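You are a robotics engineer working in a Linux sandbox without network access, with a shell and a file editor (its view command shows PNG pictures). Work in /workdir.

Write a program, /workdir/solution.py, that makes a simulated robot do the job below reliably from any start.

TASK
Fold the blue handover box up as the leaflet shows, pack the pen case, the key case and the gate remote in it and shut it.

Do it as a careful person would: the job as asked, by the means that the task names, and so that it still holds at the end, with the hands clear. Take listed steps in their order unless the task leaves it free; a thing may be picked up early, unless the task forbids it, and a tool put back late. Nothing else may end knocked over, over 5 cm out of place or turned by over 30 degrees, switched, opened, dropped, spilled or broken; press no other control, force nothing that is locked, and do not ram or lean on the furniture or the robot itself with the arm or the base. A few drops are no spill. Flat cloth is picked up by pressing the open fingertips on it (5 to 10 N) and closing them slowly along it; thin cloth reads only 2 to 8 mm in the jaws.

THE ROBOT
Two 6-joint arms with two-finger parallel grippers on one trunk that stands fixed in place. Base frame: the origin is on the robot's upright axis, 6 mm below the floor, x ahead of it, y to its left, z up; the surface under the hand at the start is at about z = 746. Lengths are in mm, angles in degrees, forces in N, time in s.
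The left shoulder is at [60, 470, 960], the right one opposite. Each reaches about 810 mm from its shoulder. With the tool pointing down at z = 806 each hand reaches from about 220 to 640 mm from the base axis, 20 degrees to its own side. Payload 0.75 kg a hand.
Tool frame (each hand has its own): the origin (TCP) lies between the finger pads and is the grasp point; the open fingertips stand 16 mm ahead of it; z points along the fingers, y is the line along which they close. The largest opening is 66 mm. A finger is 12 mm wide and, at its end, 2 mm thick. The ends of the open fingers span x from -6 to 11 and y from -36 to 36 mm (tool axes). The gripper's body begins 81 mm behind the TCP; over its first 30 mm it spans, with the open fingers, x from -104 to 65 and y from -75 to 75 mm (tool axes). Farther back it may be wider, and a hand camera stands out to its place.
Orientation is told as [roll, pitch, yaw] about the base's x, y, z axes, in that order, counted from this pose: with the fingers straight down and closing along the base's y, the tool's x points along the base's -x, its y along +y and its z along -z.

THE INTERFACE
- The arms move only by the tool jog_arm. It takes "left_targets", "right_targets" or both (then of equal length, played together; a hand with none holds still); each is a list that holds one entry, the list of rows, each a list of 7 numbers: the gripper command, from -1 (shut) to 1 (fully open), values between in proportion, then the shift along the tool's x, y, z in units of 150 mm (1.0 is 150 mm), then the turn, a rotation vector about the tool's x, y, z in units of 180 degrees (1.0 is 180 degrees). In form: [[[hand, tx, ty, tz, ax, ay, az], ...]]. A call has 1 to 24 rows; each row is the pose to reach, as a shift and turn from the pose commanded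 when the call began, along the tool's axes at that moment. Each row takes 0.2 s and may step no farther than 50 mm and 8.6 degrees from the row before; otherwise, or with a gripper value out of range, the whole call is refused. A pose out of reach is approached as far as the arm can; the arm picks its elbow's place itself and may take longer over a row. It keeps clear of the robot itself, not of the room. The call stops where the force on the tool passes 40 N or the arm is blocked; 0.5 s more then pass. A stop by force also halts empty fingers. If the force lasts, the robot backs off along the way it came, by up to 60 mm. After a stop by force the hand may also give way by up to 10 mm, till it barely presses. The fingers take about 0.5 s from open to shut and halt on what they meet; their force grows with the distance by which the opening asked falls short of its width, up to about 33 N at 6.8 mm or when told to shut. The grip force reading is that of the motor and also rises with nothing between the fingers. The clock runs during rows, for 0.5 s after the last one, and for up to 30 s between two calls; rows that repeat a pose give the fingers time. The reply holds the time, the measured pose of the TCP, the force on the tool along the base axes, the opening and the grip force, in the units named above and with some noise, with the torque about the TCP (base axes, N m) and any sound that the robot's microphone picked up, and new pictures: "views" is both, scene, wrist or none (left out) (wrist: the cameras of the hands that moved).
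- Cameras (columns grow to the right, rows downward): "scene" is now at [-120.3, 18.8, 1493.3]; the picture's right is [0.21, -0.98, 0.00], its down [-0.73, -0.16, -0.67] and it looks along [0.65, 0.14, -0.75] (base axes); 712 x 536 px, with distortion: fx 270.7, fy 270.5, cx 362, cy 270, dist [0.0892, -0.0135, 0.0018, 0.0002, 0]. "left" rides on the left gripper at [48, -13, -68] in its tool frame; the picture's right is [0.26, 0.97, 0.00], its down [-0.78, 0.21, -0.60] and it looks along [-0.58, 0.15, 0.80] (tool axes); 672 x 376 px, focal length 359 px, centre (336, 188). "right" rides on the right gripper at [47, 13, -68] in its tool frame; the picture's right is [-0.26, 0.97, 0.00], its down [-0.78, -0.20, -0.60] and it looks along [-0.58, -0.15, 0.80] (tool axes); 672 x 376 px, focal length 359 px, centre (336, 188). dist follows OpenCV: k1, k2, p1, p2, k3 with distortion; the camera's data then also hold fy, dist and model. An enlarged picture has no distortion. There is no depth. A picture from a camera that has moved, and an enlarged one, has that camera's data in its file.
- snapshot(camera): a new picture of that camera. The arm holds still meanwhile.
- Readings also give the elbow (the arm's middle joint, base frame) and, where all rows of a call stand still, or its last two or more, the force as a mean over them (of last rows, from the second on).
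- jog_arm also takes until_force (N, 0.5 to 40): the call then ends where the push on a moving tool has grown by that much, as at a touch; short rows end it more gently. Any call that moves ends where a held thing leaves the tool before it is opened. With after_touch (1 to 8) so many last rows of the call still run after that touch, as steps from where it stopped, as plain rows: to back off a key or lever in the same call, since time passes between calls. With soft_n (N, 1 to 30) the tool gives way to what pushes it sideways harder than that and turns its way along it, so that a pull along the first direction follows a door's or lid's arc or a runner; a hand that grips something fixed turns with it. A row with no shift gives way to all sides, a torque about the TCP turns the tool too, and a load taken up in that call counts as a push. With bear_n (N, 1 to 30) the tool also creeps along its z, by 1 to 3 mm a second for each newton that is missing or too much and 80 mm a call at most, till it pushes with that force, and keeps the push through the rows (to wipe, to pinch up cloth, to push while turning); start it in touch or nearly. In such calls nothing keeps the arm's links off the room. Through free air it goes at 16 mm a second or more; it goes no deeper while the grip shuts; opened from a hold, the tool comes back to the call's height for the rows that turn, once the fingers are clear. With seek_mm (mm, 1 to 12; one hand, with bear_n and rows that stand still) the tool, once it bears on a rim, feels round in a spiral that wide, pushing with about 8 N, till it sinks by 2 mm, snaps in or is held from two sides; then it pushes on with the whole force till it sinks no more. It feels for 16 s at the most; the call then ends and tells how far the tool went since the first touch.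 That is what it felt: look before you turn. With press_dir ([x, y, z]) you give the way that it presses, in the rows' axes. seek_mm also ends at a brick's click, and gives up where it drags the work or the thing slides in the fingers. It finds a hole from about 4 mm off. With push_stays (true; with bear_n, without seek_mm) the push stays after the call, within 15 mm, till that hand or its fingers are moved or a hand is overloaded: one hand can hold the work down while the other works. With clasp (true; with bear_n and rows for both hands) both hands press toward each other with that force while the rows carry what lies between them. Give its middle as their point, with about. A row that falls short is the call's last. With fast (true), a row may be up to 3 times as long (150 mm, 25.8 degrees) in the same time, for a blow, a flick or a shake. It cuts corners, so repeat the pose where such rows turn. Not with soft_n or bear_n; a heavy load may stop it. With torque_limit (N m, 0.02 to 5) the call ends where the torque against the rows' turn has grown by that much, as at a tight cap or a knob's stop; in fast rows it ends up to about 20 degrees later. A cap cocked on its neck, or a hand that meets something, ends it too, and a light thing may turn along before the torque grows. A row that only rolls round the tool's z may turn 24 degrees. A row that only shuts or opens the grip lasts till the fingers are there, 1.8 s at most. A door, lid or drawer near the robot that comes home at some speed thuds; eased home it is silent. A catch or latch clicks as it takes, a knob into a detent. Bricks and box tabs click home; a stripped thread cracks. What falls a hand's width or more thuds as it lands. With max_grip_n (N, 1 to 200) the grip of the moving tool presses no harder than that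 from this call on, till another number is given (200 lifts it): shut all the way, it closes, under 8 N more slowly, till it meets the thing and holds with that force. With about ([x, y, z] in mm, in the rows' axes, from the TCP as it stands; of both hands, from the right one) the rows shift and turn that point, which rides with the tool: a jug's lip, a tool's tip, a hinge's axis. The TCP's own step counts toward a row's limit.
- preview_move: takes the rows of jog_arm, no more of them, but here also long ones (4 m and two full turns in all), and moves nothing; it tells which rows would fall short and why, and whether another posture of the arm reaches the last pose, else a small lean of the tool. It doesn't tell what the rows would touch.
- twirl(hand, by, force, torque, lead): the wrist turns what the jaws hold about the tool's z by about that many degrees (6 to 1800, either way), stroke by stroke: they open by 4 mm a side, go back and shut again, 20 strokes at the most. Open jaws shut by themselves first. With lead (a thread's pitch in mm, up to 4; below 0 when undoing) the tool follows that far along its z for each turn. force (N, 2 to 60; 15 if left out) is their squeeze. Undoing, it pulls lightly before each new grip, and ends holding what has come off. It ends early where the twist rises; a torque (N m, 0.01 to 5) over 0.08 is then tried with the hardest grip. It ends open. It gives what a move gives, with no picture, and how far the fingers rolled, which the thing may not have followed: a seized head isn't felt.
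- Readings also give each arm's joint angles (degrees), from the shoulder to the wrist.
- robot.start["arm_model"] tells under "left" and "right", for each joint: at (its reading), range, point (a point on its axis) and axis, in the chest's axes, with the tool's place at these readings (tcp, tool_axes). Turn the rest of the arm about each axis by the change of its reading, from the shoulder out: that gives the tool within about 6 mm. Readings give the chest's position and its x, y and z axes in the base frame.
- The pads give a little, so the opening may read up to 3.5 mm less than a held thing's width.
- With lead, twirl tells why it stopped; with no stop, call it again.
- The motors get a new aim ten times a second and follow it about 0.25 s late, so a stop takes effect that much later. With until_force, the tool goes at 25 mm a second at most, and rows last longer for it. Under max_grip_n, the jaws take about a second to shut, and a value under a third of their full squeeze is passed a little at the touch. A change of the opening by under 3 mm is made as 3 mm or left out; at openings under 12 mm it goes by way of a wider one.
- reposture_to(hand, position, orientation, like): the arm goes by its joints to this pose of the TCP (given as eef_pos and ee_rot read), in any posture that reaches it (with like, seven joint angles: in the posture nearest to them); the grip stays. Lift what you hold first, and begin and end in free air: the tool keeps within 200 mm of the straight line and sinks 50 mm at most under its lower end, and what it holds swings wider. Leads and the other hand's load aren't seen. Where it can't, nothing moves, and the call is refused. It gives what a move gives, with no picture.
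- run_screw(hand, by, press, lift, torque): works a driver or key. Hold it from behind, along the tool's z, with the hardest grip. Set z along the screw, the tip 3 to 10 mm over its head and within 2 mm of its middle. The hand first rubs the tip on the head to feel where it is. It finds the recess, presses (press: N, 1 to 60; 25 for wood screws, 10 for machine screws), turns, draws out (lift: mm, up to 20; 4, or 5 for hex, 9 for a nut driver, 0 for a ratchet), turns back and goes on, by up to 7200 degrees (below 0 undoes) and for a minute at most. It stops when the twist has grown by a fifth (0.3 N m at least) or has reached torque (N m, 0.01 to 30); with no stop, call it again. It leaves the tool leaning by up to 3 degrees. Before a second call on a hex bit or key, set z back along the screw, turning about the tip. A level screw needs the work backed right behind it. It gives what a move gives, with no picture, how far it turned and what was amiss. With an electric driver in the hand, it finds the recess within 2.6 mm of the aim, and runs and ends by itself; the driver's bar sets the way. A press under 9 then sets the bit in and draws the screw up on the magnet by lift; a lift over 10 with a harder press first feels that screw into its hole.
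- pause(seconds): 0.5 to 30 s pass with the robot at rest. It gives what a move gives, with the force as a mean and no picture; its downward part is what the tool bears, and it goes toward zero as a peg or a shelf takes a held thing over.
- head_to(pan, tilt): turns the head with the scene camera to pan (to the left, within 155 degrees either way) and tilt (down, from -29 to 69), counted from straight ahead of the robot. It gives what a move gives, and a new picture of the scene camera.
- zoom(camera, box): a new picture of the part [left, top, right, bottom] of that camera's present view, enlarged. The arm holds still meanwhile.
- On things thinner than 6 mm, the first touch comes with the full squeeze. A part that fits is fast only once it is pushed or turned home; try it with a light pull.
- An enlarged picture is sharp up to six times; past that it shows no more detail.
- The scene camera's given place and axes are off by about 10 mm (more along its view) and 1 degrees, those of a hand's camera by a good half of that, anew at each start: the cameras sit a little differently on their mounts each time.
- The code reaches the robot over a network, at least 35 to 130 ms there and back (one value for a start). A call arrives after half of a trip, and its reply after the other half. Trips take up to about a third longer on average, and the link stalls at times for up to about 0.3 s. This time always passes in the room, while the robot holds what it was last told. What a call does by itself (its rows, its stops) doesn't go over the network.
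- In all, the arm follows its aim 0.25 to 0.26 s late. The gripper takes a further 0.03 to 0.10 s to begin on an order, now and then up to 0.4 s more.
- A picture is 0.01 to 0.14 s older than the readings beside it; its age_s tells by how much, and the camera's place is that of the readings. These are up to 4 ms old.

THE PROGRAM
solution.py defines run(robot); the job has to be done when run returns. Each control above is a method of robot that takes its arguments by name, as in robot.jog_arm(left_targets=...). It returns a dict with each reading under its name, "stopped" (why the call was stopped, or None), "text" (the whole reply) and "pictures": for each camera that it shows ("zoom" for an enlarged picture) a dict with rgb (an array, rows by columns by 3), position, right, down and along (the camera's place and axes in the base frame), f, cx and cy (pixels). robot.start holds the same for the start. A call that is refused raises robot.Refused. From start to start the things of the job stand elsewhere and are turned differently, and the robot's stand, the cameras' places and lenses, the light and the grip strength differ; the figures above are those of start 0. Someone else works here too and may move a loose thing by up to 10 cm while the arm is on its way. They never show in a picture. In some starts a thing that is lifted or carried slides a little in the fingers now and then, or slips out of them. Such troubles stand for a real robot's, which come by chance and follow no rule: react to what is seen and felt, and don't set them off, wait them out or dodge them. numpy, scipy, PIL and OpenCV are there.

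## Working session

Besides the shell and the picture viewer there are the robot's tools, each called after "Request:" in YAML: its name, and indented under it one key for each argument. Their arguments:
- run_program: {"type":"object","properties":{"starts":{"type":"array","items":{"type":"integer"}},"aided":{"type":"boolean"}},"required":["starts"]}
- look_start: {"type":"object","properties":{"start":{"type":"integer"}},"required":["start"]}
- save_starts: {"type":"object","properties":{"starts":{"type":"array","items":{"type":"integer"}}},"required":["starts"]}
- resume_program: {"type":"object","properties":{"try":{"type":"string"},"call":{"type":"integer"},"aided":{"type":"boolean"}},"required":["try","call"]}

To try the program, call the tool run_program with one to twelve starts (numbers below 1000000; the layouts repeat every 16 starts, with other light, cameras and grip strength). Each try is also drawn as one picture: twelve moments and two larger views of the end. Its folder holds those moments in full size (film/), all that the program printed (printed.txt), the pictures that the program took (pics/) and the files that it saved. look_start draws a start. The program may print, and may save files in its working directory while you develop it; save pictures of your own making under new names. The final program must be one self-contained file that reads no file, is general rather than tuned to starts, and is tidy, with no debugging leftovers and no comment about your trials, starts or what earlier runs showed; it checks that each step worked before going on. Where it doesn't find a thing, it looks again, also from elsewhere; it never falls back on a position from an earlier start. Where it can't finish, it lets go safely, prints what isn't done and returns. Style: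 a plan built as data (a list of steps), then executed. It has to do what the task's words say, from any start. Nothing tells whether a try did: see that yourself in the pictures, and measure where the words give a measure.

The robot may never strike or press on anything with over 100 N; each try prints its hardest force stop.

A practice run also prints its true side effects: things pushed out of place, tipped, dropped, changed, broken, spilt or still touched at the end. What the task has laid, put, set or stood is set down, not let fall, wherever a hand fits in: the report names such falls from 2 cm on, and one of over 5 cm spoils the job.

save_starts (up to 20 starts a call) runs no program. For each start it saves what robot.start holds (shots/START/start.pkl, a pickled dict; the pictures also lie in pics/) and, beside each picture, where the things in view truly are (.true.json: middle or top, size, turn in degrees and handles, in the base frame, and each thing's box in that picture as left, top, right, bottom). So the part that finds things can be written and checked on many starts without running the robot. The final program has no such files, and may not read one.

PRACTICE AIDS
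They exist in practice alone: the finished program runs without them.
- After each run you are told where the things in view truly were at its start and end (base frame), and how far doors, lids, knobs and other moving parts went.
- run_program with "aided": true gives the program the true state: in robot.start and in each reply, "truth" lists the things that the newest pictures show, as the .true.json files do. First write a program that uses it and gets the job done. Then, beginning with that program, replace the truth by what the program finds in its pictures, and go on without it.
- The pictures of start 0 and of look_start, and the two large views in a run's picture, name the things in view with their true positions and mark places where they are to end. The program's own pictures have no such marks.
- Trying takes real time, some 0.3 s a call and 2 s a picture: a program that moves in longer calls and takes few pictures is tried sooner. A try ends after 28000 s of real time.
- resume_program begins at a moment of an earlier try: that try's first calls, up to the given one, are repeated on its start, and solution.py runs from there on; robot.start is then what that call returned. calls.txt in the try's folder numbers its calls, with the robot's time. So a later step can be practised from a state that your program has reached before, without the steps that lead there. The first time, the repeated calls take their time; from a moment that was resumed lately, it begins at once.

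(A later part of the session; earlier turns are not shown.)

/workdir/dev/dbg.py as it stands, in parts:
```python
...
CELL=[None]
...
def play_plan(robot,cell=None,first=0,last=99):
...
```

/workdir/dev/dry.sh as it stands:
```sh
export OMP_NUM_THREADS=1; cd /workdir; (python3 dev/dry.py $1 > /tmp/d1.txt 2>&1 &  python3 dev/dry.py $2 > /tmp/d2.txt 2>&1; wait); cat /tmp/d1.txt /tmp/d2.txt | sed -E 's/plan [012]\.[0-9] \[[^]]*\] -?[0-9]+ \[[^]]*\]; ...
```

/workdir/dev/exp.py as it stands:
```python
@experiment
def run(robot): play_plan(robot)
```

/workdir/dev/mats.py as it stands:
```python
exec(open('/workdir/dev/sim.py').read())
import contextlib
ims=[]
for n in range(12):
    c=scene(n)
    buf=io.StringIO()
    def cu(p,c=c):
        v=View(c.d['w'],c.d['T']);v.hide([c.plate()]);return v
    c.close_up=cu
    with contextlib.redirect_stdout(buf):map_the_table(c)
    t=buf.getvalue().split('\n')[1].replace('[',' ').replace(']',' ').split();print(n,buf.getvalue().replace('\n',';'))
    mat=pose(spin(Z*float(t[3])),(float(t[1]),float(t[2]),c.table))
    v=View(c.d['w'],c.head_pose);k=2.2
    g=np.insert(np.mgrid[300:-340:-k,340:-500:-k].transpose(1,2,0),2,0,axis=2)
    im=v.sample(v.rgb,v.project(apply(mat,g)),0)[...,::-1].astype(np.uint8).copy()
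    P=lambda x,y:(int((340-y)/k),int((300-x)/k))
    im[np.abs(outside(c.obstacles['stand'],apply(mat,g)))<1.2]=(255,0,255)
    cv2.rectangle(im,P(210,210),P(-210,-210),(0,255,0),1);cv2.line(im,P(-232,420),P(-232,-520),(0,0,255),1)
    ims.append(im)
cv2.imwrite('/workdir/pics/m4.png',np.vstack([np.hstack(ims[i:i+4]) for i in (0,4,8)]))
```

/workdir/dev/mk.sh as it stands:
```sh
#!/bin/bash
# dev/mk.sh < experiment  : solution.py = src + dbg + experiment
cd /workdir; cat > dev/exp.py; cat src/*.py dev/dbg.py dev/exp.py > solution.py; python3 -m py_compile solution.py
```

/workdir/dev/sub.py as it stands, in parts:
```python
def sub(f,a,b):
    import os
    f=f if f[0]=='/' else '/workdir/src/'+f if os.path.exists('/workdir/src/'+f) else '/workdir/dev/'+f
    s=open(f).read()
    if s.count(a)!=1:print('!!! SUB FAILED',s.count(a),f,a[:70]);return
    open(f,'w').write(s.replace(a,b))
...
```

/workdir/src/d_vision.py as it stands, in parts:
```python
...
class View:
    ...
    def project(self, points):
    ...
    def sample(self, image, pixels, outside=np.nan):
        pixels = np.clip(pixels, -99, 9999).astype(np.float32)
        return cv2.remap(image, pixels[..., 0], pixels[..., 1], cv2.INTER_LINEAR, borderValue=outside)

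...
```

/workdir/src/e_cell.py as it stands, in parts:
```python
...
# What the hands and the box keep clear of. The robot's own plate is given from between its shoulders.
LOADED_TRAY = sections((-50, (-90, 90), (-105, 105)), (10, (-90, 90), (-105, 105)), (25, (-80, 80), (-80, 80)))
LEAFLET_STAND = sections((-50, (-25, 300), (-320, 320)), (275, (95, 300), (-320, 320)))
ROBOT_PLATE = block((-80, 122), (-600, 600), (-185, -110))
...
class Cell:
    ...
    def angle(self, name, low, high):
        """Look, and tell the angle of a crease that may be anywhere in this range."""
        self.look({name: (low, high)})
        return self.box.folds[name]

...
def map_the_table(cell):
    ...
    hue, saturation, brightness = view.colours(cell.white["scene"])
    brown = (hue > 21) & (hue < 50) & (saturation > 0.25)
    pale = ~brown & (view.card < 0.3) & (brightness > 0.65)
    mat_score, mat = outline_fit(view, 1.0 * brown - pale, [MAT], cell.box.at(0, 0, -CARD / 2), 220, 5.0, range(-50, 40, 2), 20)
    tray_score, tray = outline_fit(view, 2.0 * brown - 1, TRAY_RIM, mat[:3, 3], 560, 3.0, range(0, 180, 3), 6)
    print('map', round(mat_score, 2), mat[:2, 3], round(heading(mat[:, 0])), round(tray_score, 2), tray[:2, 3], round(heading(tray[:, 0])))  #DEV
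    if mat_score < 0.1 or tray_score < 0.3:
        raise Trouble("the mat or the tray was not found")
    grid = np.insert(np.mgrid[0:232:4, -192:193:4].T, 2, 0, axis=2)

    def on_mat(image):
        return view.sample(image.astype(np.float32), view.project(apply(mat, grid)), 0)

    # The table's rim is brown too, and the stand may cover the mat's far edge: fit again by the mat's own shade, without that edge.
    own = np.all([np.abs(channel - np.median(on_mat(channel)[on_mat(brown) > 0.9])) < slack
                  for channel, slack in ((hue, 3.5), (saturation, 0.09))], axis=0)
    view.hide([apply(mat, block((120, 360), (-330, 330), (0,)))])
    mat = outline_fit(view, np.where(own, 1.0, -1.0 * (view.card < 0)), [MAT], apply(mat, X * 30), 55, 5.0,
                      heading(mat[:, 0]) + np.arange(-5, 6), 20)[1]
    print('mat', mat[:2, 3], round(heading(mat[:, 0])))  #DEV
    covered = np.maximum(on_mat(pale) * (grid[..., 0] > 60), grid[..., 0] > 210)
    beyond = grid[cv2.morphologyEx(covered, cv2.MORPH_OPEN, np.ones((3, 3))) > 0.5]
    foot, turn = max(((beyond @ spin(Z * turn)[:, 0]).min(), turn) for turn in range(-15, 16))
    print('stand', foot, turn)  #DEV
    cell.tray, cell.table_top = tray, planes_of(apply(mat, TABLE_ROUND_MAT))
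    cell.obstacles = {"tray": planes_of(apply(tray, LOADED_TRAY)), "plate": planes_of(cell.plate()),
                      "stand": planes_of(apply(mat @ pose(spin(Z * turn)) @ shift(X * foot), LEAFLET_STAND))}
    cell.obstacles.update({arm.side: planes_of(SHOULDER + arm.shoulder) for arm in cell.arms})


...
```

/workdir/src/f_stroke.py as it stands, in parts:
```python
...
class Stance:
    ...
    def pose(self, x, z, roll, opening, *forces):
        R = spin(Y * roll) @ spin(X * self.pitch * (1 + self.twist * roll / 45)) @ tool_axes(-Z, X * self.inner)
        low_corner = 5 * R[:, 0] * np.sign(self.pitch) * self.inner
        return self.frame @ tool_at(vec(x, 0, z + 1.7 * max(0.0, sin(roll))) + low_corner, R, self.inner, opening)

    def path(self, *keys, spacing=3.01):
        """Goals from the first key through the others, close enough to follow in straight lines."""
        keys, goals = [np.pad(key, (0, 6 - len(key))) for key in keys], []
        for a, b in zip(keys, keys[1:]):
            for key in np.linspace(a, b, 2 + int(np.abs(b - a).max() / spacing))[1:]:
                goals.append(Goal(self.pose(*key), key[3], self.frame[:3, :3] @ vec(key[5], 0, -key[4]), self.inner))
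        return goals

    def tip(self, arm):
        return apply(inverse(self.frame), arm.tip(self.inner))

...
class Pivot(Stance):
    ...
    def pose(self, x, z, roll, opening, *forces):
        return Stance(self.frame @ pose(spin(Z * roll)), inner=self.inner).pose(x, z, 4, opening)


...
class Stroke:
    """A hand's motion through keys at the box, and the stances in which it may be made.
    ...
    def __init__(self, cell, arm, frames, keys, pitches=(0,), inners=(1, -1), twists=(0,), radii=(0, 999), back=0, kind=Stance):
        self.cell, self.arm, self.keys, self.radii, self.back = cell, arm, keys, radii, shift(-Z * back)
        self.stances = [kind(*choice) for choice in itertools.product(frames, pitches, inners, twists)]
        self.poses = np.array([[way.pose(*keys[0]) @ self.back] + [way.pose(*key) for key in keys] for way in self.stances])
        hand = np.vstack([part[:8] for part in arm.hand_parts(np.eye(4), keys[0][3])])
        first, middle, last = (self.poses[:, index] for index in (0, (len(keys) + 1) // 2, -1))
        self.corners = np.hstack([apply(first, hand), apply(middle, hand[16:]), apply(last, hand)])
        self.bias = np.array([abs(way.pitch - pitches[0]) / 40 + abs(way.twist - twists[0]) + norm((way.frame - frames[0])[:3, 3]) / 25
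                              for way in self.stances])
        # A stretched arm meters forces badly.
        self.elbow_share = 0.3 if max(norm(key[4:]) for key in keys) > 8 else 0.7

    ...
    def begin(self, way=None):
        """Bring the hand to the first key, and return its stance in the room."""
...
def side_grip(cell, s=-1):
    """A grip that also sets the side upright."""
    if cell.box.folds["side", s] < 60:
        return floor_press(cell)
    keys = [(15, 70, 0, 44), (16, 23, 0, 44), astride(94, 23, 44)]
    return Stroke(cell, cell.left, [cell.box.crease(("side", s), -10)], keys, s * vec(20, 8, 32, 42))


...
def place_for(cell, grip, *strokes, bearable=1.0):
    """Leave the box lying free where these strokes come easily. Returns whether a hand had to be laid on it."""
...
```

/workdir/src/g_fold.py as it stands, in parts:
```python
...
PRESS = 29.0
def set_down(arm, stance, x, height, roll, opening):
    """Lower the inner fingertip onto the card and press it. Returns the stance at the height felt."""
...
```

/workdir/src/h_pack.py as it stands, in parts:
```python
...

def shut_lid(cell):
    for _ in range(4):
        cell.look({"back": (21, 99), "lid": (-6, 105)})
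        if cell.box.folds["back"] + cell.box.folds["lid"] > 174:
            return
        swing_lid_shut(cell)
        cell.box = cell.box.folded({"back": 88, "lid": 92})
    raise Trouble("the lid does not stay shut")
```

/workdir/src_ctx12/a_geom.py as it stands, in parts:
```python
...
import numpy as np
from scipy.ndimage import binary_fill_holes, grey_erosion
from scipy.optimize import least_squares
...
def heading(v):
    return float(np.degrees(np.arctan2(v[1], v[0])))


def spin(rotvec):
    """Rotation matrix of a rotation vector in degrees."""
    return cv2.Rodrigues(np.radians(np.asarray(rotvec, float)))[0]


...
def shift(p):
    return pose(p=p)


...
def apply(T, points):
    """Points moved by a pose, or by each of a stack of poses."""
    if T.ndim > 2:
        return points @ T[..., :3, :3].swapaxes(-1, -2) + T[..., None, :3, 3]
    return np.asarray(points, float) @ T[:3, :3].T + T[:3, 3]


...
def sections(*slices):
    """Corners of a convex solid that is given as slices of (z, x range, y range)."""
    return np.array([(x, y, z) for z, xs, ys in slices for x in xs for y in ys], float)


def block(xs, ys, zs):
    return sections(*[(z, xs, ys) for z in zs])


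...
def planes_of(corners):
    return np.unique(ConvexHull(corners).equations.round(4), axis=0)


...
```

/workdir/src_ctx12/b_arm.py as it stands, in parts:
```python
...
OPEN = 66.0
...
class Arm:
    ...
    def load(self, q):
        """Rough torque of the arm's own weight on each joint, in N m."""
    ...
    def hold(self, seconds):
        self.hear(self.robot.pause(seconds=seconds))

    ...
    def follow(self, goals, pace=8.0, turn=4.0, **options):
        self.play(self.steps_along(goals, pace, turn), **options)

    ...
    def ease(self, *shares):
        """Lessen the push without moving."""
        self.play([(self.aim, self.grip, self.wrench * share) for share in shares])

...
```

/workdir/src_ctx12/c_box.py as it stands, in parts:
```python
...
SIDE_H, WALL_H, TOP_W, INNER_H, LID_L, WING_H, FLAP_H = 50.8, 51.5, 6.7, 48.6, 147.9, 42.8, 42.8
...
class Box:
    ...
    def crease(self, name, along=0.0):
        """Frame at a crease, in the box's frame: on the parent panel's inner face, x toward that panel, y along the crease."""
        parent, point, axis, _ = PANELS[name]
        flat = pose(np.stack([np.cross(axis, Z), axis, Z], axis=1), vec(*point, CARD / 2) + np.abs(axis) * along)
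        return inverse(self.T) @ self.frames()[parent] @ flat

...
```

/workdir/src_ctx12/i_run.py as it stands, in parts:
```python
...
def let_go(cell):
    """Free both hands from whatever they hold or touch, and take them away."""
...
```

View /workdir/pics/m4.png

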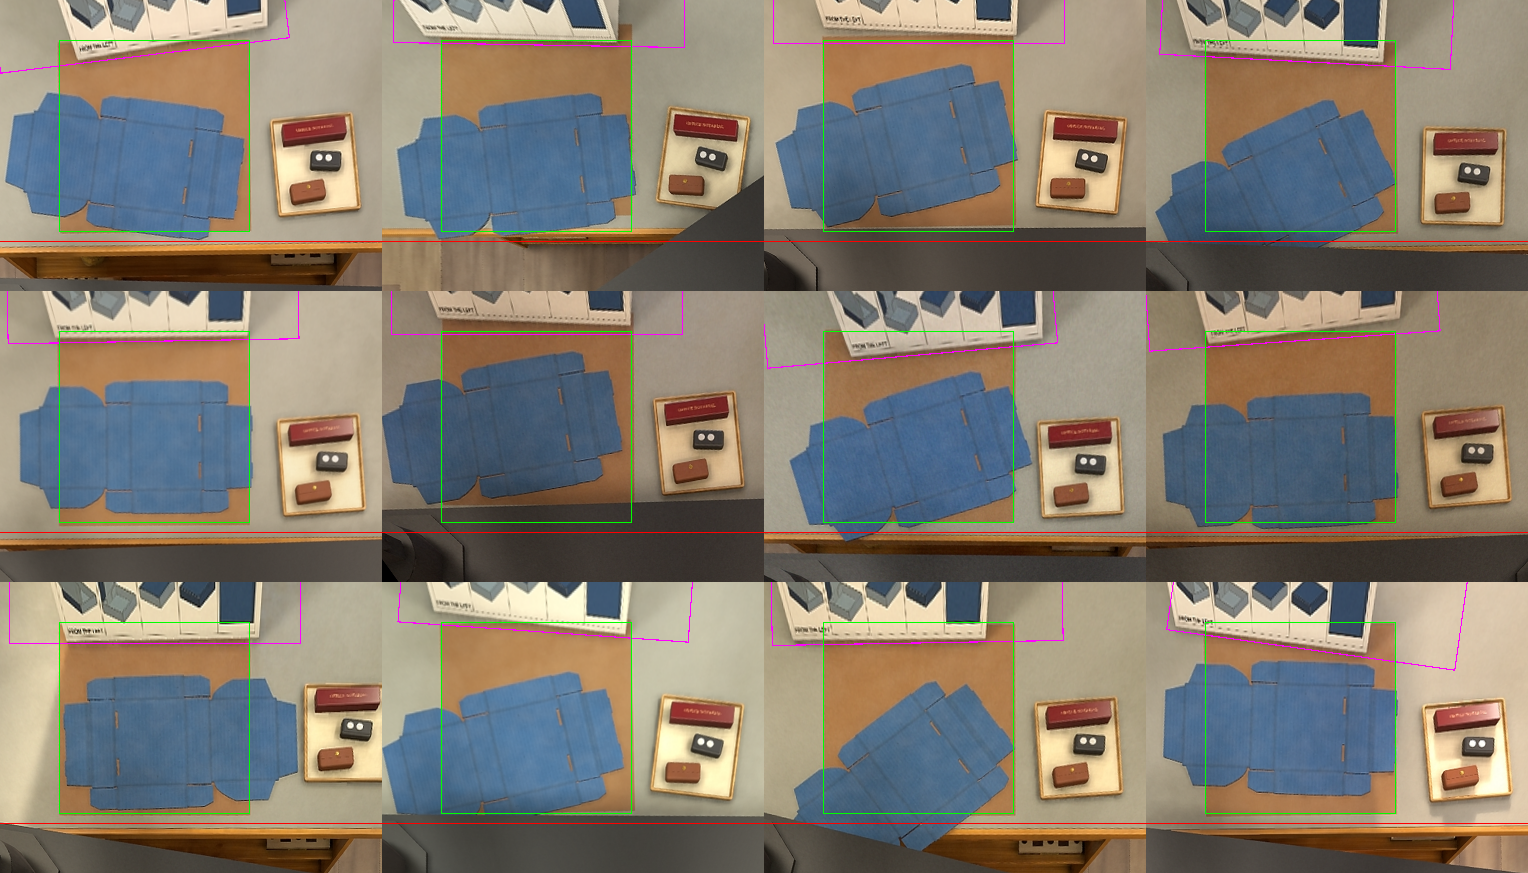

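```bash
cd /workdir && python3 - <<'E'
p='/workdir/src/e_cell.py';t=open(p).read();i=t.index('    grid = np.insert(np.mgrid[0:232:4');j=t.index("    print('stand'")
t=t[:i]+'''    grid = np.insert(np.mgrid[-212:272:4, -208:209:4].T, 2, 0, axis=2)

    def on_mat(image):
        return view.sample(image.astype(np.float32), view.project(apply(mat, grid)), 0)

    def patches(chosen):
        return grid[binary_opening(chosen, np.ones((3, 3)))]

    # The table's rim is brown too, so the mat's near edge is taken from the mat's own shade.
    own = np.all([np.abs(on_mat(channel) - np.median(on_mat(channel)[on_mat(brown) > 0.9])) < slack
                  for channel, slack in ((hue, 3.5), (saturation, 0.09))], axis=0)
    mat = mat @ shift(X * (208 + patches(own)[:, 0].min(initial=-165)))
    print('mat', mat[:2, 3], round(heading(mat[:, 0])))  #DEV
    beyond = patches(((on_mat(pale) > 0.5) & (grid[..., 0] > 60) | (grid[..., 0] > 210)) & (np.abs(grid[..., 1]) < 195))
    foot, turn = max(((beyond @ spin(Z * turn)[:, 0]).min(), turn) for turn in range(-15, 16))
'''+t[j:]
open(p,'w').write(t)
E
sed -i 's/from scipy.ndimage import binary_fill_holes, grey_erosion/from scipy.ndimage import binary_fill_holes, binary_opening, grey_erosion/' src/a_geom.py; rm pics/m4.png; python3 dev/mats.py | cut -c1-120
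```

```text
0 map 0.34 [528.6 186.2] 2 0.59 [ 465.6 -173.8] 96;mat [528.6 186.2] 2;stand 187.1611553238639 6;
1 map 0.3 [582.3 193.8] -36 0.5 [324.3 -82.2] 48;mat [617.1 168.5] -36;stand 169.739895542927 -1;
2 map 0.31 [425.7 197.2] 0 0.62 [ 341.7 -159.8] 84;mat [425.7 197.2] 0;stand 208.0 0;
3 map 0.35 [426.2 159.1] 0 0.63 [ 375.2 -200.9] 90;mat [462.2 159.1] 0;stand 171.5272065962682 -2;
4 map 0.34 [477.7 101.4] -2 0.6 [ 381.7 -261.6] 93;mat [477.7 101.4] -2;stand 204.0 0;
5 map 0.29 [419.4 254.9] -2 0.5 [341.4 -96.1] 93;mat [435.4 254.3] -2;stand 190.0302235911538 -2;
6 map 0.22 [498.1 260.1] 0 0.6 [405.1 -96.9] 93;mat [502.1 260.1] 0;stand 162.22890621065494 5;
7 map 0.35 [480.6  48.2] -2 0.63 [ 396.6 -314.8] 93;mat [480.6  48.2] -2;stand 198.09033569621067 4;
8 map 0.25 [503.3 254. ] 8 0.55 [ 536.3 -169. ] 99;mat [503.3 254. ] 8;stand 175.94356386477457 2;
9 map 0.35 [450.8 159.6] 2 0.63 [ 387.8 -194.4] 84;mat [454.8 159.8] 2;stand 192.21770945048587 -5;
10 map 0.36 [506.  215.3] 16 0.53 [ 530.  -135.7] 108;mat [509.8 216.4] 16;stand 183.97416368436794 -3;
11 map 0.23 [497.1 126. ] 8 0.56 [ 476.1 -246. ] 102;mat [497.1 126. ] 8;stand 164.52361862172947 -8;
```

View /workdir/pics/m4.png

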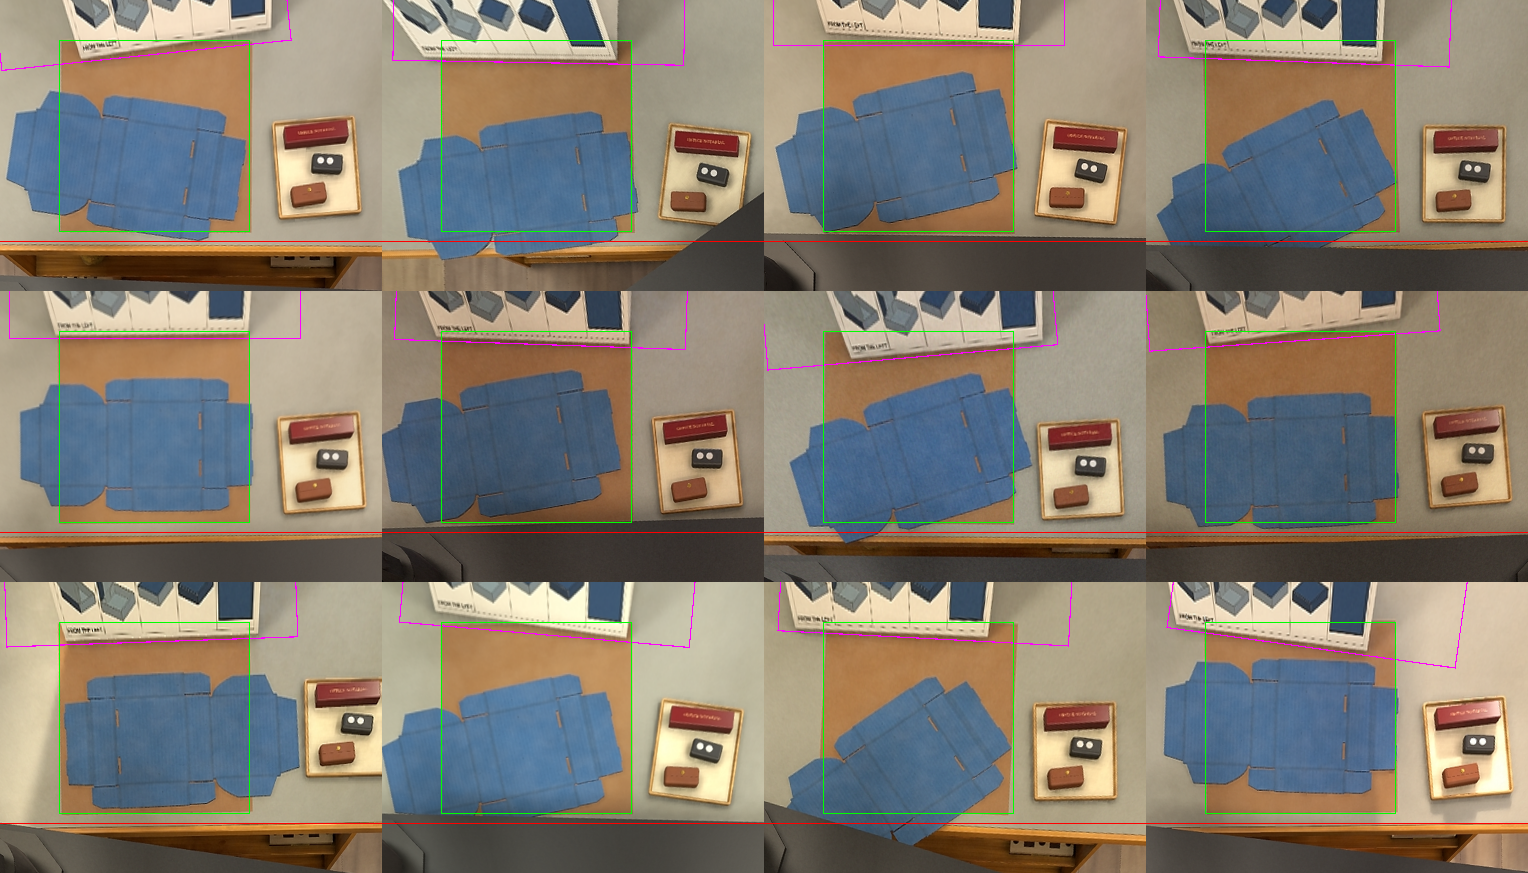

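```bash
cd /workdir && bash dev/ed.sh <<'E'
sub('f_stroke.py','''        first, middle, last = (self.poses[:, index] for index in (0, (len(keys) + 1) // 2, -1))
        self.corners = np.hstack([apply(first, hand), apply(middle, hand[16:]), apply(last, hand)])
''','''        self.corners = np.hstack([apply(self.poses[:, index], hand) for index in (0, -1)]
                                 + [apply(self.poses[:, index], hand[16:]) for index in (1, (len(keys) + 1) // 2)])
''')
E
bash dev/dry.sh "0 1 2 3 4 7" "5 6 10 11 8 9"
```

```text
##### 0 [459. 181.] -7 tray [ 466. -174.]
10 turn_ear_in 2s  stroke left 0 1 0 1.3; 
calls 394 clock 1125
##### 1 [517. 209.] -28 tray [324. -82.]
4 raise_side 1s plan 4.1 [502. 224.] -28 [0.0, 3.9]; stroke left 0 -1 0 3.9; stroke left 0 -1 0 3.9; stroke left 0 -1 0 3.8; stroke left 0 -1 0 3.8
10 turn_ear_in 3s stroke left 0 1 0 1.4; stroke left 0 1 0 1.9
14 bend_top 3s plan 3.6 [442. 119.] 32 [0.0, 0.4, 2.0]; stroke right -25 1 0 2.0
15 lock_front 2s stroke right -40 1 0.65 2.0
18 raise_back 1s stroke right -48 1 0 2.1
22 pack 2s transfer -14 -1 7.6 left 20
23 pack 1s transfer 0 -1 0.3 left 0
24 pack 2s transfer 0 1 3.3 left -20
calls 423 clock 1199
##### 2 [401. 182.] 13 tray [ 342. -160.]
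26 shut_lid 2s ROOM right -4 tray 15 shut_lid; ROOM right -4 tray 0 swing_lid_shut
calls 372 clock 1074
##### 3 [361. 154.] 25 tray [ 375. -201.]
26 shut_lid 2s ROOM right 2 tray 15 shut_lid; ROOM right 2 tray 0 swing_lid_shut
calls 399 clock 1128
##### 4 [438.  76.] -2 tray [ 382. -262.]
9 turn_ear_in 2s stroke left 0 -1 0 1.2
calls 404 clock 1133
##### 7 [406.  28.] 1 tray [ 397. -315.]
calls 419 clock 1179
##### 5 [399. 270.] 8 tray [341. -96.]
22 pack 1s transfer -27 -1 2.9 left 11
23 pack 1s transfer -14 1 0.4 left 0
24 pack 1s transfer 27 1 1.9 left 0
26 shut_lid 2s ROOM right 1 tray 15 shut_lid; ROOM right 1 tray 0 swing_lid_shut
calls 394 clock 1114
##### 6 [448. 215.] 17 tray [405. -97.]
14 bend_top 3s plan 4.3 [388. 170.] 17 [0.0, 0.0, 3.5]; stroke right -33 1 0.6 3.5
15 lock_front 2s stroke right -40 1 1 4.5
18 raise_back 1s plan 3.7 [388. 140.] 17 [0.5, 0.0]; stroke right -48 1 0 5.7
22 pack 2s transfer -27 -1 8.8 left 20
23 pack 1s transfer -14 1 0.4 left 0
24 pack 2s transfer 27 1 5.5 left -11
26 shut_lid 1s stroke right 0 1 0 8.9; ROOM right -10 tray 15 shut_lid; ROOM right -10 tray 0 swing_lid_shut
calls 376 clock 1074
##### 10 [416. 190.] 50 tray [ 530. -136.]
22 pack 3s plan 13.5 [431.  40.] 20 [0.0, 12.9]; transfer -14 1 12.9 right 20
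26 shut_lid 1s ROOM right 2 tray 15 shut_lid; ROOM right 2 tray 0 swing_lid_shut
calls 372 clock 1075
##### 11 [482. 101.] 6 tray [ 476. -246.]
calls 385 clock 1101
##### 8 [453. 254.] -169 tray [ 536. -169.]
13 raise_front 3s plan 3.1 [423. 224.] 11 [0.0, 0.0]
22 pack 3s plan 3.7 [423.  59.] 51 [0.0, 2.9]; transfer 27 1 2.9 right 11
26 shut_lid 2s ROOM right -3 tray 15 shut_lid; ROOM right -3 tray 0 swing_lid_shut
calls 387 clock 1127
##### 9 [386. 170.] 14 tray [ 388. -194.]
10 turn_ear_in 1s stroke left 0 1 0 1.0
26 shut_lid 2s ROOM right -3 tray 15 shut_lid; ROOM right -3 tray 0 swing_lid_shut
calls 389 clock 1127
```

```bash
cd /workdir && bash dev/ed.sh <<'E'
sub('h_pack.py','''def shut_lid(cell):
''','''def shut_lid(cell):
    cell.obstacles["tray"] = planes_of(apply(cell.tray, EMPTY_TRAY))
''')
sub('e_cell.py','''LOADED_TRAY = sections((-50, (-90, 90), (-105, 105)), (10, (-90, 90), (-105, 105)), (25, (-80, 80), (-80, 80)))
''','''EMPTY_TRAY = block((-90, 90), (-105, 105), (-50, 10))
LOADED_TRAY = np.vstack([EMPTY_TRAY, block((-80, 80), (-80, 80), (25,))])
''')
E
bash dev/mk.sh <<'E'
def trial(cell,s,squeeze,rolls,wait,x=5,press=PRESS,push=3.5):
    name,arm=('side',s),cell.left;r=cell.robot
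    rest=max(0,cell.angle(name,-3,99));span=SIDE_H;dip=-125/span;wide=min(OPEN,span+8+x)
    stroke = Stroke(cell, arm, [cell.box.crease(name)], [(x, 8, dip, wide)] + [(x, 0, roll, 40) for roll in (16, 32, 48)], radii=(390, 490))
    stance = set_down(arm, stroke.begin(), *stroke.keys[0]);lean=dip
    for _ in range(2):
        arm.follow(stance.path(*[(x, 0, lean, wide, press)] * 3));lean += np.clip(dip - stance.roll(arm), -1.2, 2)
    closing = stance.path((x, 0, lean, wide, press), (x, 0, lean, span + x, press))
    for goal in closing:goal.opening = span - 3.5
    arm.follow(closing, max_grip_n=squeeze);w=arm.opening
    def st():return f"r{stance.roll(arm):.1f} A{r.folds[name]:.1f} x{stance.tip(arm)[0]:.1f} w{arm.opening} g{arm.reply['left_finger_force']:.0f}"
    print('TRIAL',s,squeeze,x,st());last=lean
    for roll in rolls:
        g=stance.path((x,0,last,w,press,push),(x,0,roll,w,press,push));last=roll
        for goal in g:goal.opening=arm.grip
        arm.follow(g,turn=1);print('  T',st())
        if arm.reply['left_finger_force']<2:break
    else:
        for _ in range(wait//4):arm.hold(4);print('  T hold',st())
    arm.ease(0.7, 0.45)
    arm.follow(stance.path((x, 0, last, arm.opening, 8), (x, 0, max(0,last - 9), wide, 2), (x, 3, 0, wide), (x, 8, 0, wide)))
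    print('  T rest',r.folds[name])
@experiment
def run(robot):
    cell=load(robot,'088_start10/state_3.pkl')
    for a in ((-1,17,range(0,17,2),0),(-1,13,range(0,17,2),0),(-1,25,range(0,17,2),0),(-1,17,(0,4),12),(-1,17,(0,6),12),(-1,17,(0,8),12),(-1,17,(0,10),12),(-1,17,(0,12),12)):
        try:trial(cell,*a)
        except Trouble as e:print('T',e);let_go(cell)
E
```

```text
(no output)
```

Request:
resume_program:
  try: "088_start10"
  call: 46
  aided: true

```text
start 10: the program ran to its end; ended at 280 s after 124 calls; force stops 0; side effects: none; picture: runs/089_start10/film.png
truly, at the start (base frame, mm): blue handover box middle [404.0, 202.0, 734.0], turned 51.0 degrees; pen case middle [583.0, -99.0, 747.0], turned -70.0 degrees; blue handover box inside top [403.0, 203.0, 735.0], turned 51.0 degrees; key case middle [454.0, -114.0, 747.0], turned -67.0 degrees; gate remote middle [528.0, -137.0, 746.0], turned -79.0 degrees; blue handover box left side middle [328.0, 109.0, 734.0], turned to 0.0 degrees (shut 90.0, open 0.0); blue handover box left back ear middle [248.0, 175.0, 734.0], turned to 0.0 degrees (shut 90.0, open 0.0); blue handover box back wall middle [322.0, 268.0, 734.0], turned to -0.0 degrees (shut 90.0, open 0.0); blue handover box left front ear middle [410.0, 43.0, 734.0], turned to -0.0 degrees (shut 90.0, open 0.0); blue handover box front wall middle [485.0, 136.0, 734.0], turned to -0.0 degrees (shut 90.0, open 0.0); blue handover box left lid wing middle [174.0, 248.0, 734.0], turned to 0.0 degrees (shut 90.0, open 0.0); blue handover box wall top middle [508.0, 117.0, 734.0], turned to -0.0 degrees (shut 90.0, open 0.0); blue handover box lid middle [245.0, 330.0, 734.0], turned to -0.0 degrees (shut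 90.0, open 0.0); blue handover box inner wall middle [530.0, 100.0, 734.0], turned to -0.0 degrees (shut 90.0, open 0.0); blue handover box right side middle [479.0, 295.0, 734.0], turned to -0.0 degrees (shut 90.0, open 0.0); blue handover box right back ear middle [398.0, 360.0, 734.0], turned to 0.0 degrees (shut 90.0, open 0.0)
truly, at the end (base frame, mm): blue handover box middle [427.0, 226.0, 734.0], turned 45.0 degrees; blue handover box inside top [425.0, 228.0, 735.0], turned 45.0 degrees; key case middle [454.0, -114.0, 747.0], turned -67.0 degrees; gate remote middle [528.0, -137.0, 746.0], turned -79.0 degrees; blue handover box left side middle [342.0, 142.0, 734.0], turned to 0.0 degrees (shut 90.0, open 0.0); blue handover box left front ear middle [417.0, 68.0, 734.0], turned to 0.0 degrees (shut 90.0, open 0.0); blue handover box left back ear middle [268.0, 215.0, 734.0], turned to 0.1 degrees (shut 90.0, open 0.0); blue handover box front wall middle [501.0, 152.0, 734.0], turned to 0.2 degrees (shut 90.0, open 0.0); blue handover box back wall middle [352.0, 300.0, 734.0], turned to 0.0 degrees (shut 90.0, open 0.0); blue handover box wall top middle [521.0, 132.0, 734.0], turned to -0.0 degrees (shut 90.0, open 0.0); blue handover box inner wall middle [541.0, 112.0, 734.0], turned to -0.0 degrees (shut 90.0, open 0.0); blue handover box left lid wing middle [203.0, 295.0, 734.0], turned to -0.0 degrees (shut 90.0, open 0.0); blue handover box lid middle [282.0, 370.0, 734.0], turned to -0.0 degrees (shut 90.0, open 0.0); blue handover box right side middle [511.0, 311.0, 734.0], turned to 0.0 degrees (shut 90.0, open 0.0); blue handover box right front ear middle [585.0, 237.0, 734.0], turned to 0.0 degrees (shut 90.0, open 0.0); blue handover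 box right back ear middle [437.0, 385.0, 734.0], turned to 0.0 degrees (shut 90.0, open 0.0)
truly, parts that move: blue handover box left side turns from 90 (shut) to 0 (open) degrees: 0 at the start, 0 to 12.9 on the way, 0 at the end; blue handover box left back ear turns from 90 (shut) to 0 (open) degrees: 0 at the start, 0 to 0.1 on the way, 0.1 at the end; blue handover box back wall turns from 90 (shut) to 0 (open) degrees: -0 at the start, -0 to 0.1 on the way, 0 at the end; blue handover box left front ear turns from 90 (shut) to 0 (open) degrees: -0 at the start, -0 to -0 on the way, 0 at the end; blue handover box front wall turns from 90 (shut) to 0 (open) degrees: -0 at the start, -0 to 0.2 on the way, 0.2 at the end; blue handover box left lid wing turns from 90 (shut) to 0 (open) degrees: 0 at the start, 0 to 0 on the way, -0 at the end; blue handover box wall top turns from 90 (shut) to 0 (open) degrees: -0 at the start, -0 to -0 on the way, -0 at the end; blue handover box lid turns from 90 (shut) to 0 (open) degrees: -0 at the start, -0.1 to -0 on the way, -0 at the end
```

```bash
cd /workdir && grep -E '^TRIAL|^  T |^T ' runs/089_start10/log.txt | tr -d '\n' | sed 's/TRIAL/\nTRIAL/g; s/  T /|/g'
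```

```text
TRIAL -1 17 5 r-2.5 A0.0 x4.0 w55.1 g16|r0.0 A2.9 x4.4 w55.1 g15|r1.5 A4.5 x4.9 w55.1 g15|r3.3 A6.5 x5.0 w54.8 g15|r5.1 A0.3 x4.6 w46.5 g0|rest 0.3
TRIAL -1 13 5 r-2.5 A0.4 x4.2 w54.5 g12|r-0.2 A2.9 x4.4 w54.1 g11|r1.4 A4.7 x4.9 w54.1 g11|r3.0 A6.4 x5.1 w54.1 g12|r4.8 A8.3 x5.3 w54.1 g11|r6.8 A10.4 x5.3 w53.8 g11|r8.4 A12.2 x5.2 w53.8 g10|r10.0 A0.0 x5.7 w48.5 g0|rest 0.0
TRIAL -1 25 5 r-2.3 A0.2 x0.3 w51.2 g12|r-0.2 A2.4 x0.3 w50.8 g12|r1.5 A4.1 x0.8 w50.8 g12|r3.2 A5.8 x0.5 w50.8 g12|r5.2 A7.7 x0.6 w50.5 g12|r6.8 A9.3 x1.1 w50.5 g11|r8.6 A11.0 x1.6 w50.5 g11|r10.6 A12.9 x2.1 w50.5 g11|r12.1 A0.1 x2.8 w45.5 g0|rest 0.1
TRIAL -1 17 5 r-2.5 A0.0 x3.3 w53.8 g16|r-0.1 A2.5 x3.6 w53.8 g15|r3.4 A6.3 x3.2 w53.5 g15|hold r3.5 A6.4 x3.5 w53.5 g15|hold r3.5 A6.4 x4.0 w53.5 g16|hold r3.5 A6.3 x4.2 w53.5 g16|rest 0.2
TRIAL -1 17 5 r-2.4 A0.2 x2.5 w53.5 g14|r0.3 A3.0 x1.6 w50.8 g9|r5.3 A8.0 x2.9 w50.5 g6|hold r5.3 A8.0 x3.3 w50.5 g7|hold r5.3 A8.0 x3.5 w50.5 g6|hold r5.3 A8.0 x3.5 w50.2 g7|rest 0.0
TRIAL -1 17 5 r-2.5 A-0.0 x4.9 w55.8 g15|r-0.1 A2.8 x5.1 w55.4 g16|r6.9 A10.3 x5.2 w55.1 g15|hold r7.4 A10.8 x5.5 w55.1 g16|hold r7.4 A10.8 x5.6 w54.8 g16|hold r7.4 A10.8 x5.9 w54.8 g15|rest 0.1
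TRIAL -1 17 5 r-2.7 A0.0 x2.7 w53.8 g16|r0.1 A2.9 x3.1 w53.5 g16|r8.2 A0.3 x3.6 w46.2 g0|rest 0.3
TRIAL -1 17 5 r-2.3 A0.3 x4.8 w55.4 g15|r-0.2 A2.8 x4.8 w55.4 g15|r10.3 A0.0 x5.5 w45.9 g0|rest 0.0
```

```bash
cd /workdir && cat > dev/exp_pinch.py <<'E'
def trial(cell,s,squeeze,rolls,pitch=0,yaw=0,x=5,press=PRESS,push=3.5,extra=0):
    name,arm=('side',s),cell.left;r=cell.robot
    rest=max(0,cell.angle(name,-3,99));span=SIDE_H;dip=-125/span;wide=min(OPEN,span+8+x)
    stroke = Stroke(cell, arm, [cell.box.crease(name)@pose(spin(Z*yaw))], [(x, 8, dip, wide)] + [(x, 0, roll, 40) for roll in (16,)], (pitch,),(1,),radii=(390, 490))
    stance = set_down(arm, stroke.begin(), *stroke.keys[0]);lean=dip
    for _ in range(2):
        arm.follow(stance.path(*[(x, 0, lean, wide, press)] * 3));lean += np.clip(dip - stance.roll(arm), -1.2, 2)
    closing = stance.path((x, 0, lean, wide, press), (x, 0, lean, span + x, press))
    for goal in closing:goal.opening = span - 3.5
    arm.follow(closing, max_grip_n=squeeze);w=arm.opening
    def st():return f"r{stance.roll(arm):.1f} A{r.folds[name]:.1f} w{arm.opening} g{arm.reply['left_finger_force']:.0f}"
    print('TRIAL',s,squeeze,'p',pitch,'y',yaw,'e',extra,f'z{arm.tip(1)[2]-cell.table:.1f}',st());last=lean
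    for roll in [lean-extra]*(extra>0)+list(rolls):
        g=stance.path((x,0,last,w,press,push),(x,0,roll,w,press,push));last=roll
        for goal in g:goal.opening=arm.grip
        arm.follow(g,turn=1);print('  T',st())
        if arm.reply['left_finger_force']<2:break
    arm.ease(0.7, 0.45)
    arm.follow(stance.path((x, 0, last, arm.opening, 8), (x, 0, max(0,last - 9), wide, 2), (x, 3, 0, wide), (x, 8, 0, wide)))
    print('  T rest',r.folds[name])
def trials(cell,L):
    for a,k in L:
        try:
            place_for(cell,side_grip(cell),Stroke(cell, cell.left, [cell.box.crease(('side',a[0]))], [(5, 0, roll, 40) for roll in (0,16, 32, 48)], radii=(390, 490)))
            trial(cell,*a,**k)
        except Trouble as e:print('T',e);let_go(cell)
E
(cat dev/exp_pinch.py; cat <<'E'
@experiment
def run(robot):
    cell=load(robot,'088_start10/state_3.pkl')
    V=[dict(pitch=8),dict(pitch=-8),dict(pitch=20),dict(pitch=-20),dict(yaw=6),dict(yaw=-6),dict(extra=3)]
    trials(cell,[((-1,19,(6,11)),k) for k in V*3])
E
) | bash dev/mk.sh
```

```text
(no output)
```

Request:
resume_program:
  try: "088_start10"
  call: 46
  aided: true

```text
start 10: the program ran to its end; ended at 472 s after 257 calls; force stops 2, the hardest at 44 N; side effects: none; picture: runs/090_start10/film.png
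truly, at the start (base frame, mm): blue handover box middle [404.0, 202.0, 734.0], turned 51.0 degrees; pen case middle [583.0, -99.0, 747.0], turned -70.0 degrees; blue handover box inside top [403.0, 203.0, 735.0], turned 51.0 degrees; key case middle [454.0, -114.0, 747.0], turned -67.0 degrees; gate remote middle [528.0, -137.0, 746.0], turned -79.0 degrees; blue handover box left side middle [328.0, 109.0, 734.0], turned to 0.0 degrees (shut 90.0, open 0.0); blue handover box left back ear middle [248.0, 175.0, 734.0], turned to 0.0 degrees (shut 90.0, open 0.0); blue handover box back wall middle [322.0, 268.0, 734.0], turned to -0.0 degrees (shut 90.0, open 0.0); blue handover box left front ear middle [410.0, 43.0, 734.0], turned to -0.0 degrees (shut 90.0, open 0.0); blue handover box front wall middle [485.0, 136.0, 734.0], turned to -0.0 degrees (shut 90.0, open 0.0); blue handover box left lid wing middle [174.0, 248.0, 734.0], turned to 0.0 degrees (shut 90.0, open 0.0); blue handover box wall top middle [508.0, 117.0, 734.0], turned to -0.0 degrees (shut 90.0, open 0.0); blue handover box lid middle [245.0, 330.0, 734.0], turned to -0.0 degrees (shut 90.0, open 0.0); blue handover box inner wall middle [530.0, 100.0, 734.0], turned to -0.0 degrees (shut 90.0, open 0.0); blue handover box right side middle [479.0, 295.0, 734.0], turned to -0.0 degrees (shut 90.0, open 0.0); blue handover box right back ear middle [398.0, 360.0, 734.0], turned to 0.0 degrees (shut 90.0, open 0.0)
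truly, at the end (base frame, mm): blue handover box middle [470.0, 263.0, 734.0], turned 40.0 degrees; blue handover box inside top [469.0, 264.0, 735.0], turned 40.0 degrees; gate remote middle [528.0, -137.0, 746.0], turned -79.0 degrees; blue handover box lid flap middle [278.0, 493.0, 734.0], turned to 0.0 degrees (shut 90.0, open 0.0); blue handover box lid middle [339.0, 420.0, 734.0], turned to 0.0 degrees (shut 90.0, open 0.0); blue handover box right lid wing middle [421.0, 492.0, 734.0], turned to 0.0 degrees (shut 90.0, open 0.0); blue handover box left lid wing middle [254.0, 352.0, 734.0], turned to 0.0 degrees (shut 90.0, open 0.0); blue handover box back wall middle [403.0, 343.0, 734.0], turned to -0.0 degrees (shut 90.0, open 0.0); blue handover box right back ear middle [495.0, 420.0, 734.0], turned to 0.0 degrees (shut 90.0, open 0.0); blue handover box left back ear middle [312.0, 266.0, 734.0], turned to 0.1 degrees (shut 90.0, open 0.0)
truly, parts that move: blue handover box left side turns from 90 (shut) to 0 (open) degrees: 0 at the start, 0 to 13.7 on the way, 0.1 at the end; blue handover box left back ear turns from 90 (shut) to 0 (open) degrees: 0 at the start, 0 to 0.1 on the way, 0.1 at the end; blue handover box back wall turns from 90 (shut) to 0 (open) degrees: -0 at the start, -0 to 0.1 on the way, -0 at the end; blue handover box left front ear turns from 90 (shut) to 0 (open) degrees: -0 at the start, -0 to -0 on the way, 0 at the end; blue handover box front wall turns from 90 (shut) to 0 (open) degrees: -0 at the start, -0 to 0.2 on the way, 0.1 at the end; blue handover box left lid wing turns from 90 (shut) to 0 (open) degrees: 0 at the start, 0 to 0 on the way, 0 at the end; blue handover box wall top turns from 90 (shut) to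 0 (open) degrees: -0 at the start, -0 to -0 on the way, 0 at the end; blue handover box lid turns from 90 (shut) to 0 (open) degrees: -0 at the start, -0.1 to -0 on the way, 0 at the end
```

```bash
cd /workdir && grep -E '^TRIAL|^  T |^T ' runs/090_start10/log.txt | tr -d '\n' | sed 's/TRIAL/\nTRIAL/g; s/  T /|/g' | sort -s -k5,9
```

```text
TRIAL -1 19 p -20 y 0 e 0 z4.6 r-2.6 A0.1 w53.5 g19|r5.9 A7.8 w49.5 g6|r10.4 A0.0 w46.5 g0|rest 0.0
TRIAL -1 19 p -20 y 0 e 0 z4.5 r-2.5 A0.2 w50.5 g10|r6.3 A8.7 w49.5 g6|r10.2 A0.0 w46.2 g0|rest 0.0
TRIAL -1 19 p -20 y 0 e 0 z4.4 r-1.9 A0.7 w51.2 g13|r6.0 A8.6 w50.8 g12|r10.3 A12.4 w50.5 g11|rest 0.0
TRIAL -1 19 p -8 y 0 e 0 z3.7 r-2.5 A0.2 w53.1 g19|r5.5 A7.6 w49.2 g8|r9.8 A11.4 w48.8 g5|rest 0.1
TRIAL -1 19 p -8 y 0 e 0 z3.8 r-2.5 A0.0 w53.8 g19|r5.0 A6.7 w49.5 g6|r9.5 A10.8 w49.2 g6|rest 0.0
TRIAL -1 19 p -8 y 0 e 0 z3.5 r-2.4 A0.0 w53.8 g13|r5.0 A8.0 w53.5 g18|r9.3 A12.5 w53.1 g17|rest 0.0
TRIAL -1 19 p 0 y -6 e 0 z3.1 r-2.3 A0.1 w55.4 g18|r4.9 A1.0 w46.5 g0|rest 1.0
TRIAL -1 19 p 0 y -6 e 0 z3.1 r-2.2 A0.3 w55.8 g18|r4.8 A8.3 w55.4 g17|r9.7 A13.7 w55.1 g19|rest 0.0
TRIAL -1 19 p 0 y -6 e 0 z3.0 r-2.3 A0.6 w56.1 g18|r5.0 A8.9 w55.8 g18|r9.0 A13.6 w55.4 g17|rest 0.0
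TRIAL -1 19 p 0 y 0 e 3 z3.2 r-2.8 A0.6 w55.4 g18|r-4.9 A0.6 w47.2 g0|rest 0.6
TRIAL -1 19 p 0 y 0 e 3 z3.2 r-2.6 A0.0 w54.5 g19T the left arm was stopped
TRIAL -1 19 p 0 y 0 e 3 z3.2 r-2.3 A0.0 w54.8 g18T the left arm was stopped
TRIAL -1 19 p 0 y 6 e 0 z3.1 r-2.5 A0.1 w56.4 g19|r5.1 A8.3 w55.4 g19|r9.3 A0.0 w46.9 g0|rest 0.0
TRIAL -1 19 p 0 y 6 e 0 z3.1 r-2.4 A-0.0 w56.1 g18|r5.1 A8.1 w55.1 g19|r9.4 A0.0 w48.2 g0|rest 0.0
TRIAL -1 19 p 0 y 6 e 0 z3.1 r-2.3 A0.0 w57.1 g19|r5.1 A0.5 w46.9 g0|rest 0.5
TRIAL -1 19 p 20 y 0 e 0 z5.1 r-2.5 A0.1 w51.2 g12|r3.6 A6.4 w50.8 g11|r8.3 A10.1 w49.8 g8|rest 0.1
TRIAL -1 19 p 20 y 0 e 0 z5.2 r-2.6 A0.0 w51.2 g11|r4.5 A6.7 w48.2 g5|r8.6 A10.6 w48.2 g4|rest 0.0
TRIAL -1 19 p 20 y 0 e 0 z5.1 r-2.6 A-0.0 w49.5 g7|r4.7 A7.1 w48.8 g6|r9.2 A10.6 w48.8 g6|rest 0.0
TRIAL -1 19 p 8 y 0 e 0 z4.0 r-2.4 A0.1 w55.8 g18|r4.4 A7.7 w55.4 g17|r9.1 A11.5 w52.5 g16|rest 0.1
TRIAL -1 19 p 8 y 0 e 0 z3.9 r-2.5 A0.6 w54.5 g17|r4.2 A8.0 w54.1 g17|r8.8 A10.6 w49.5 g9|rest 0.0
TRIAL -1 19 p 8 y 0 e 0 z3.8 r-2.1 A0.1 w54.8 g18|r4.8 A7.5 w52.5 g16|r9.2 A12.1 w52.1 g15|rest 0.1
```

```bash
cd /workdir && (cat dev/exp_pinch.py; cat <<'E'
@experiment
def run(robot):
    play_plan(robot,None,0,3);cell=CELL[0]
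    V=[dict(pitch=p) for p in (0,5,-5,10,-10)]
    trials(cell,[((s,q,(11,)),k) for q in (13,15) for k in V for s in (-1,1)])
    trials(cell,[((s,14,(11,14,17,20,23,26,30)),dict(pitch=8*s)) for s in (-1,1)])
E
) | bash dev/mk.sh
```

```text
(no output)
```

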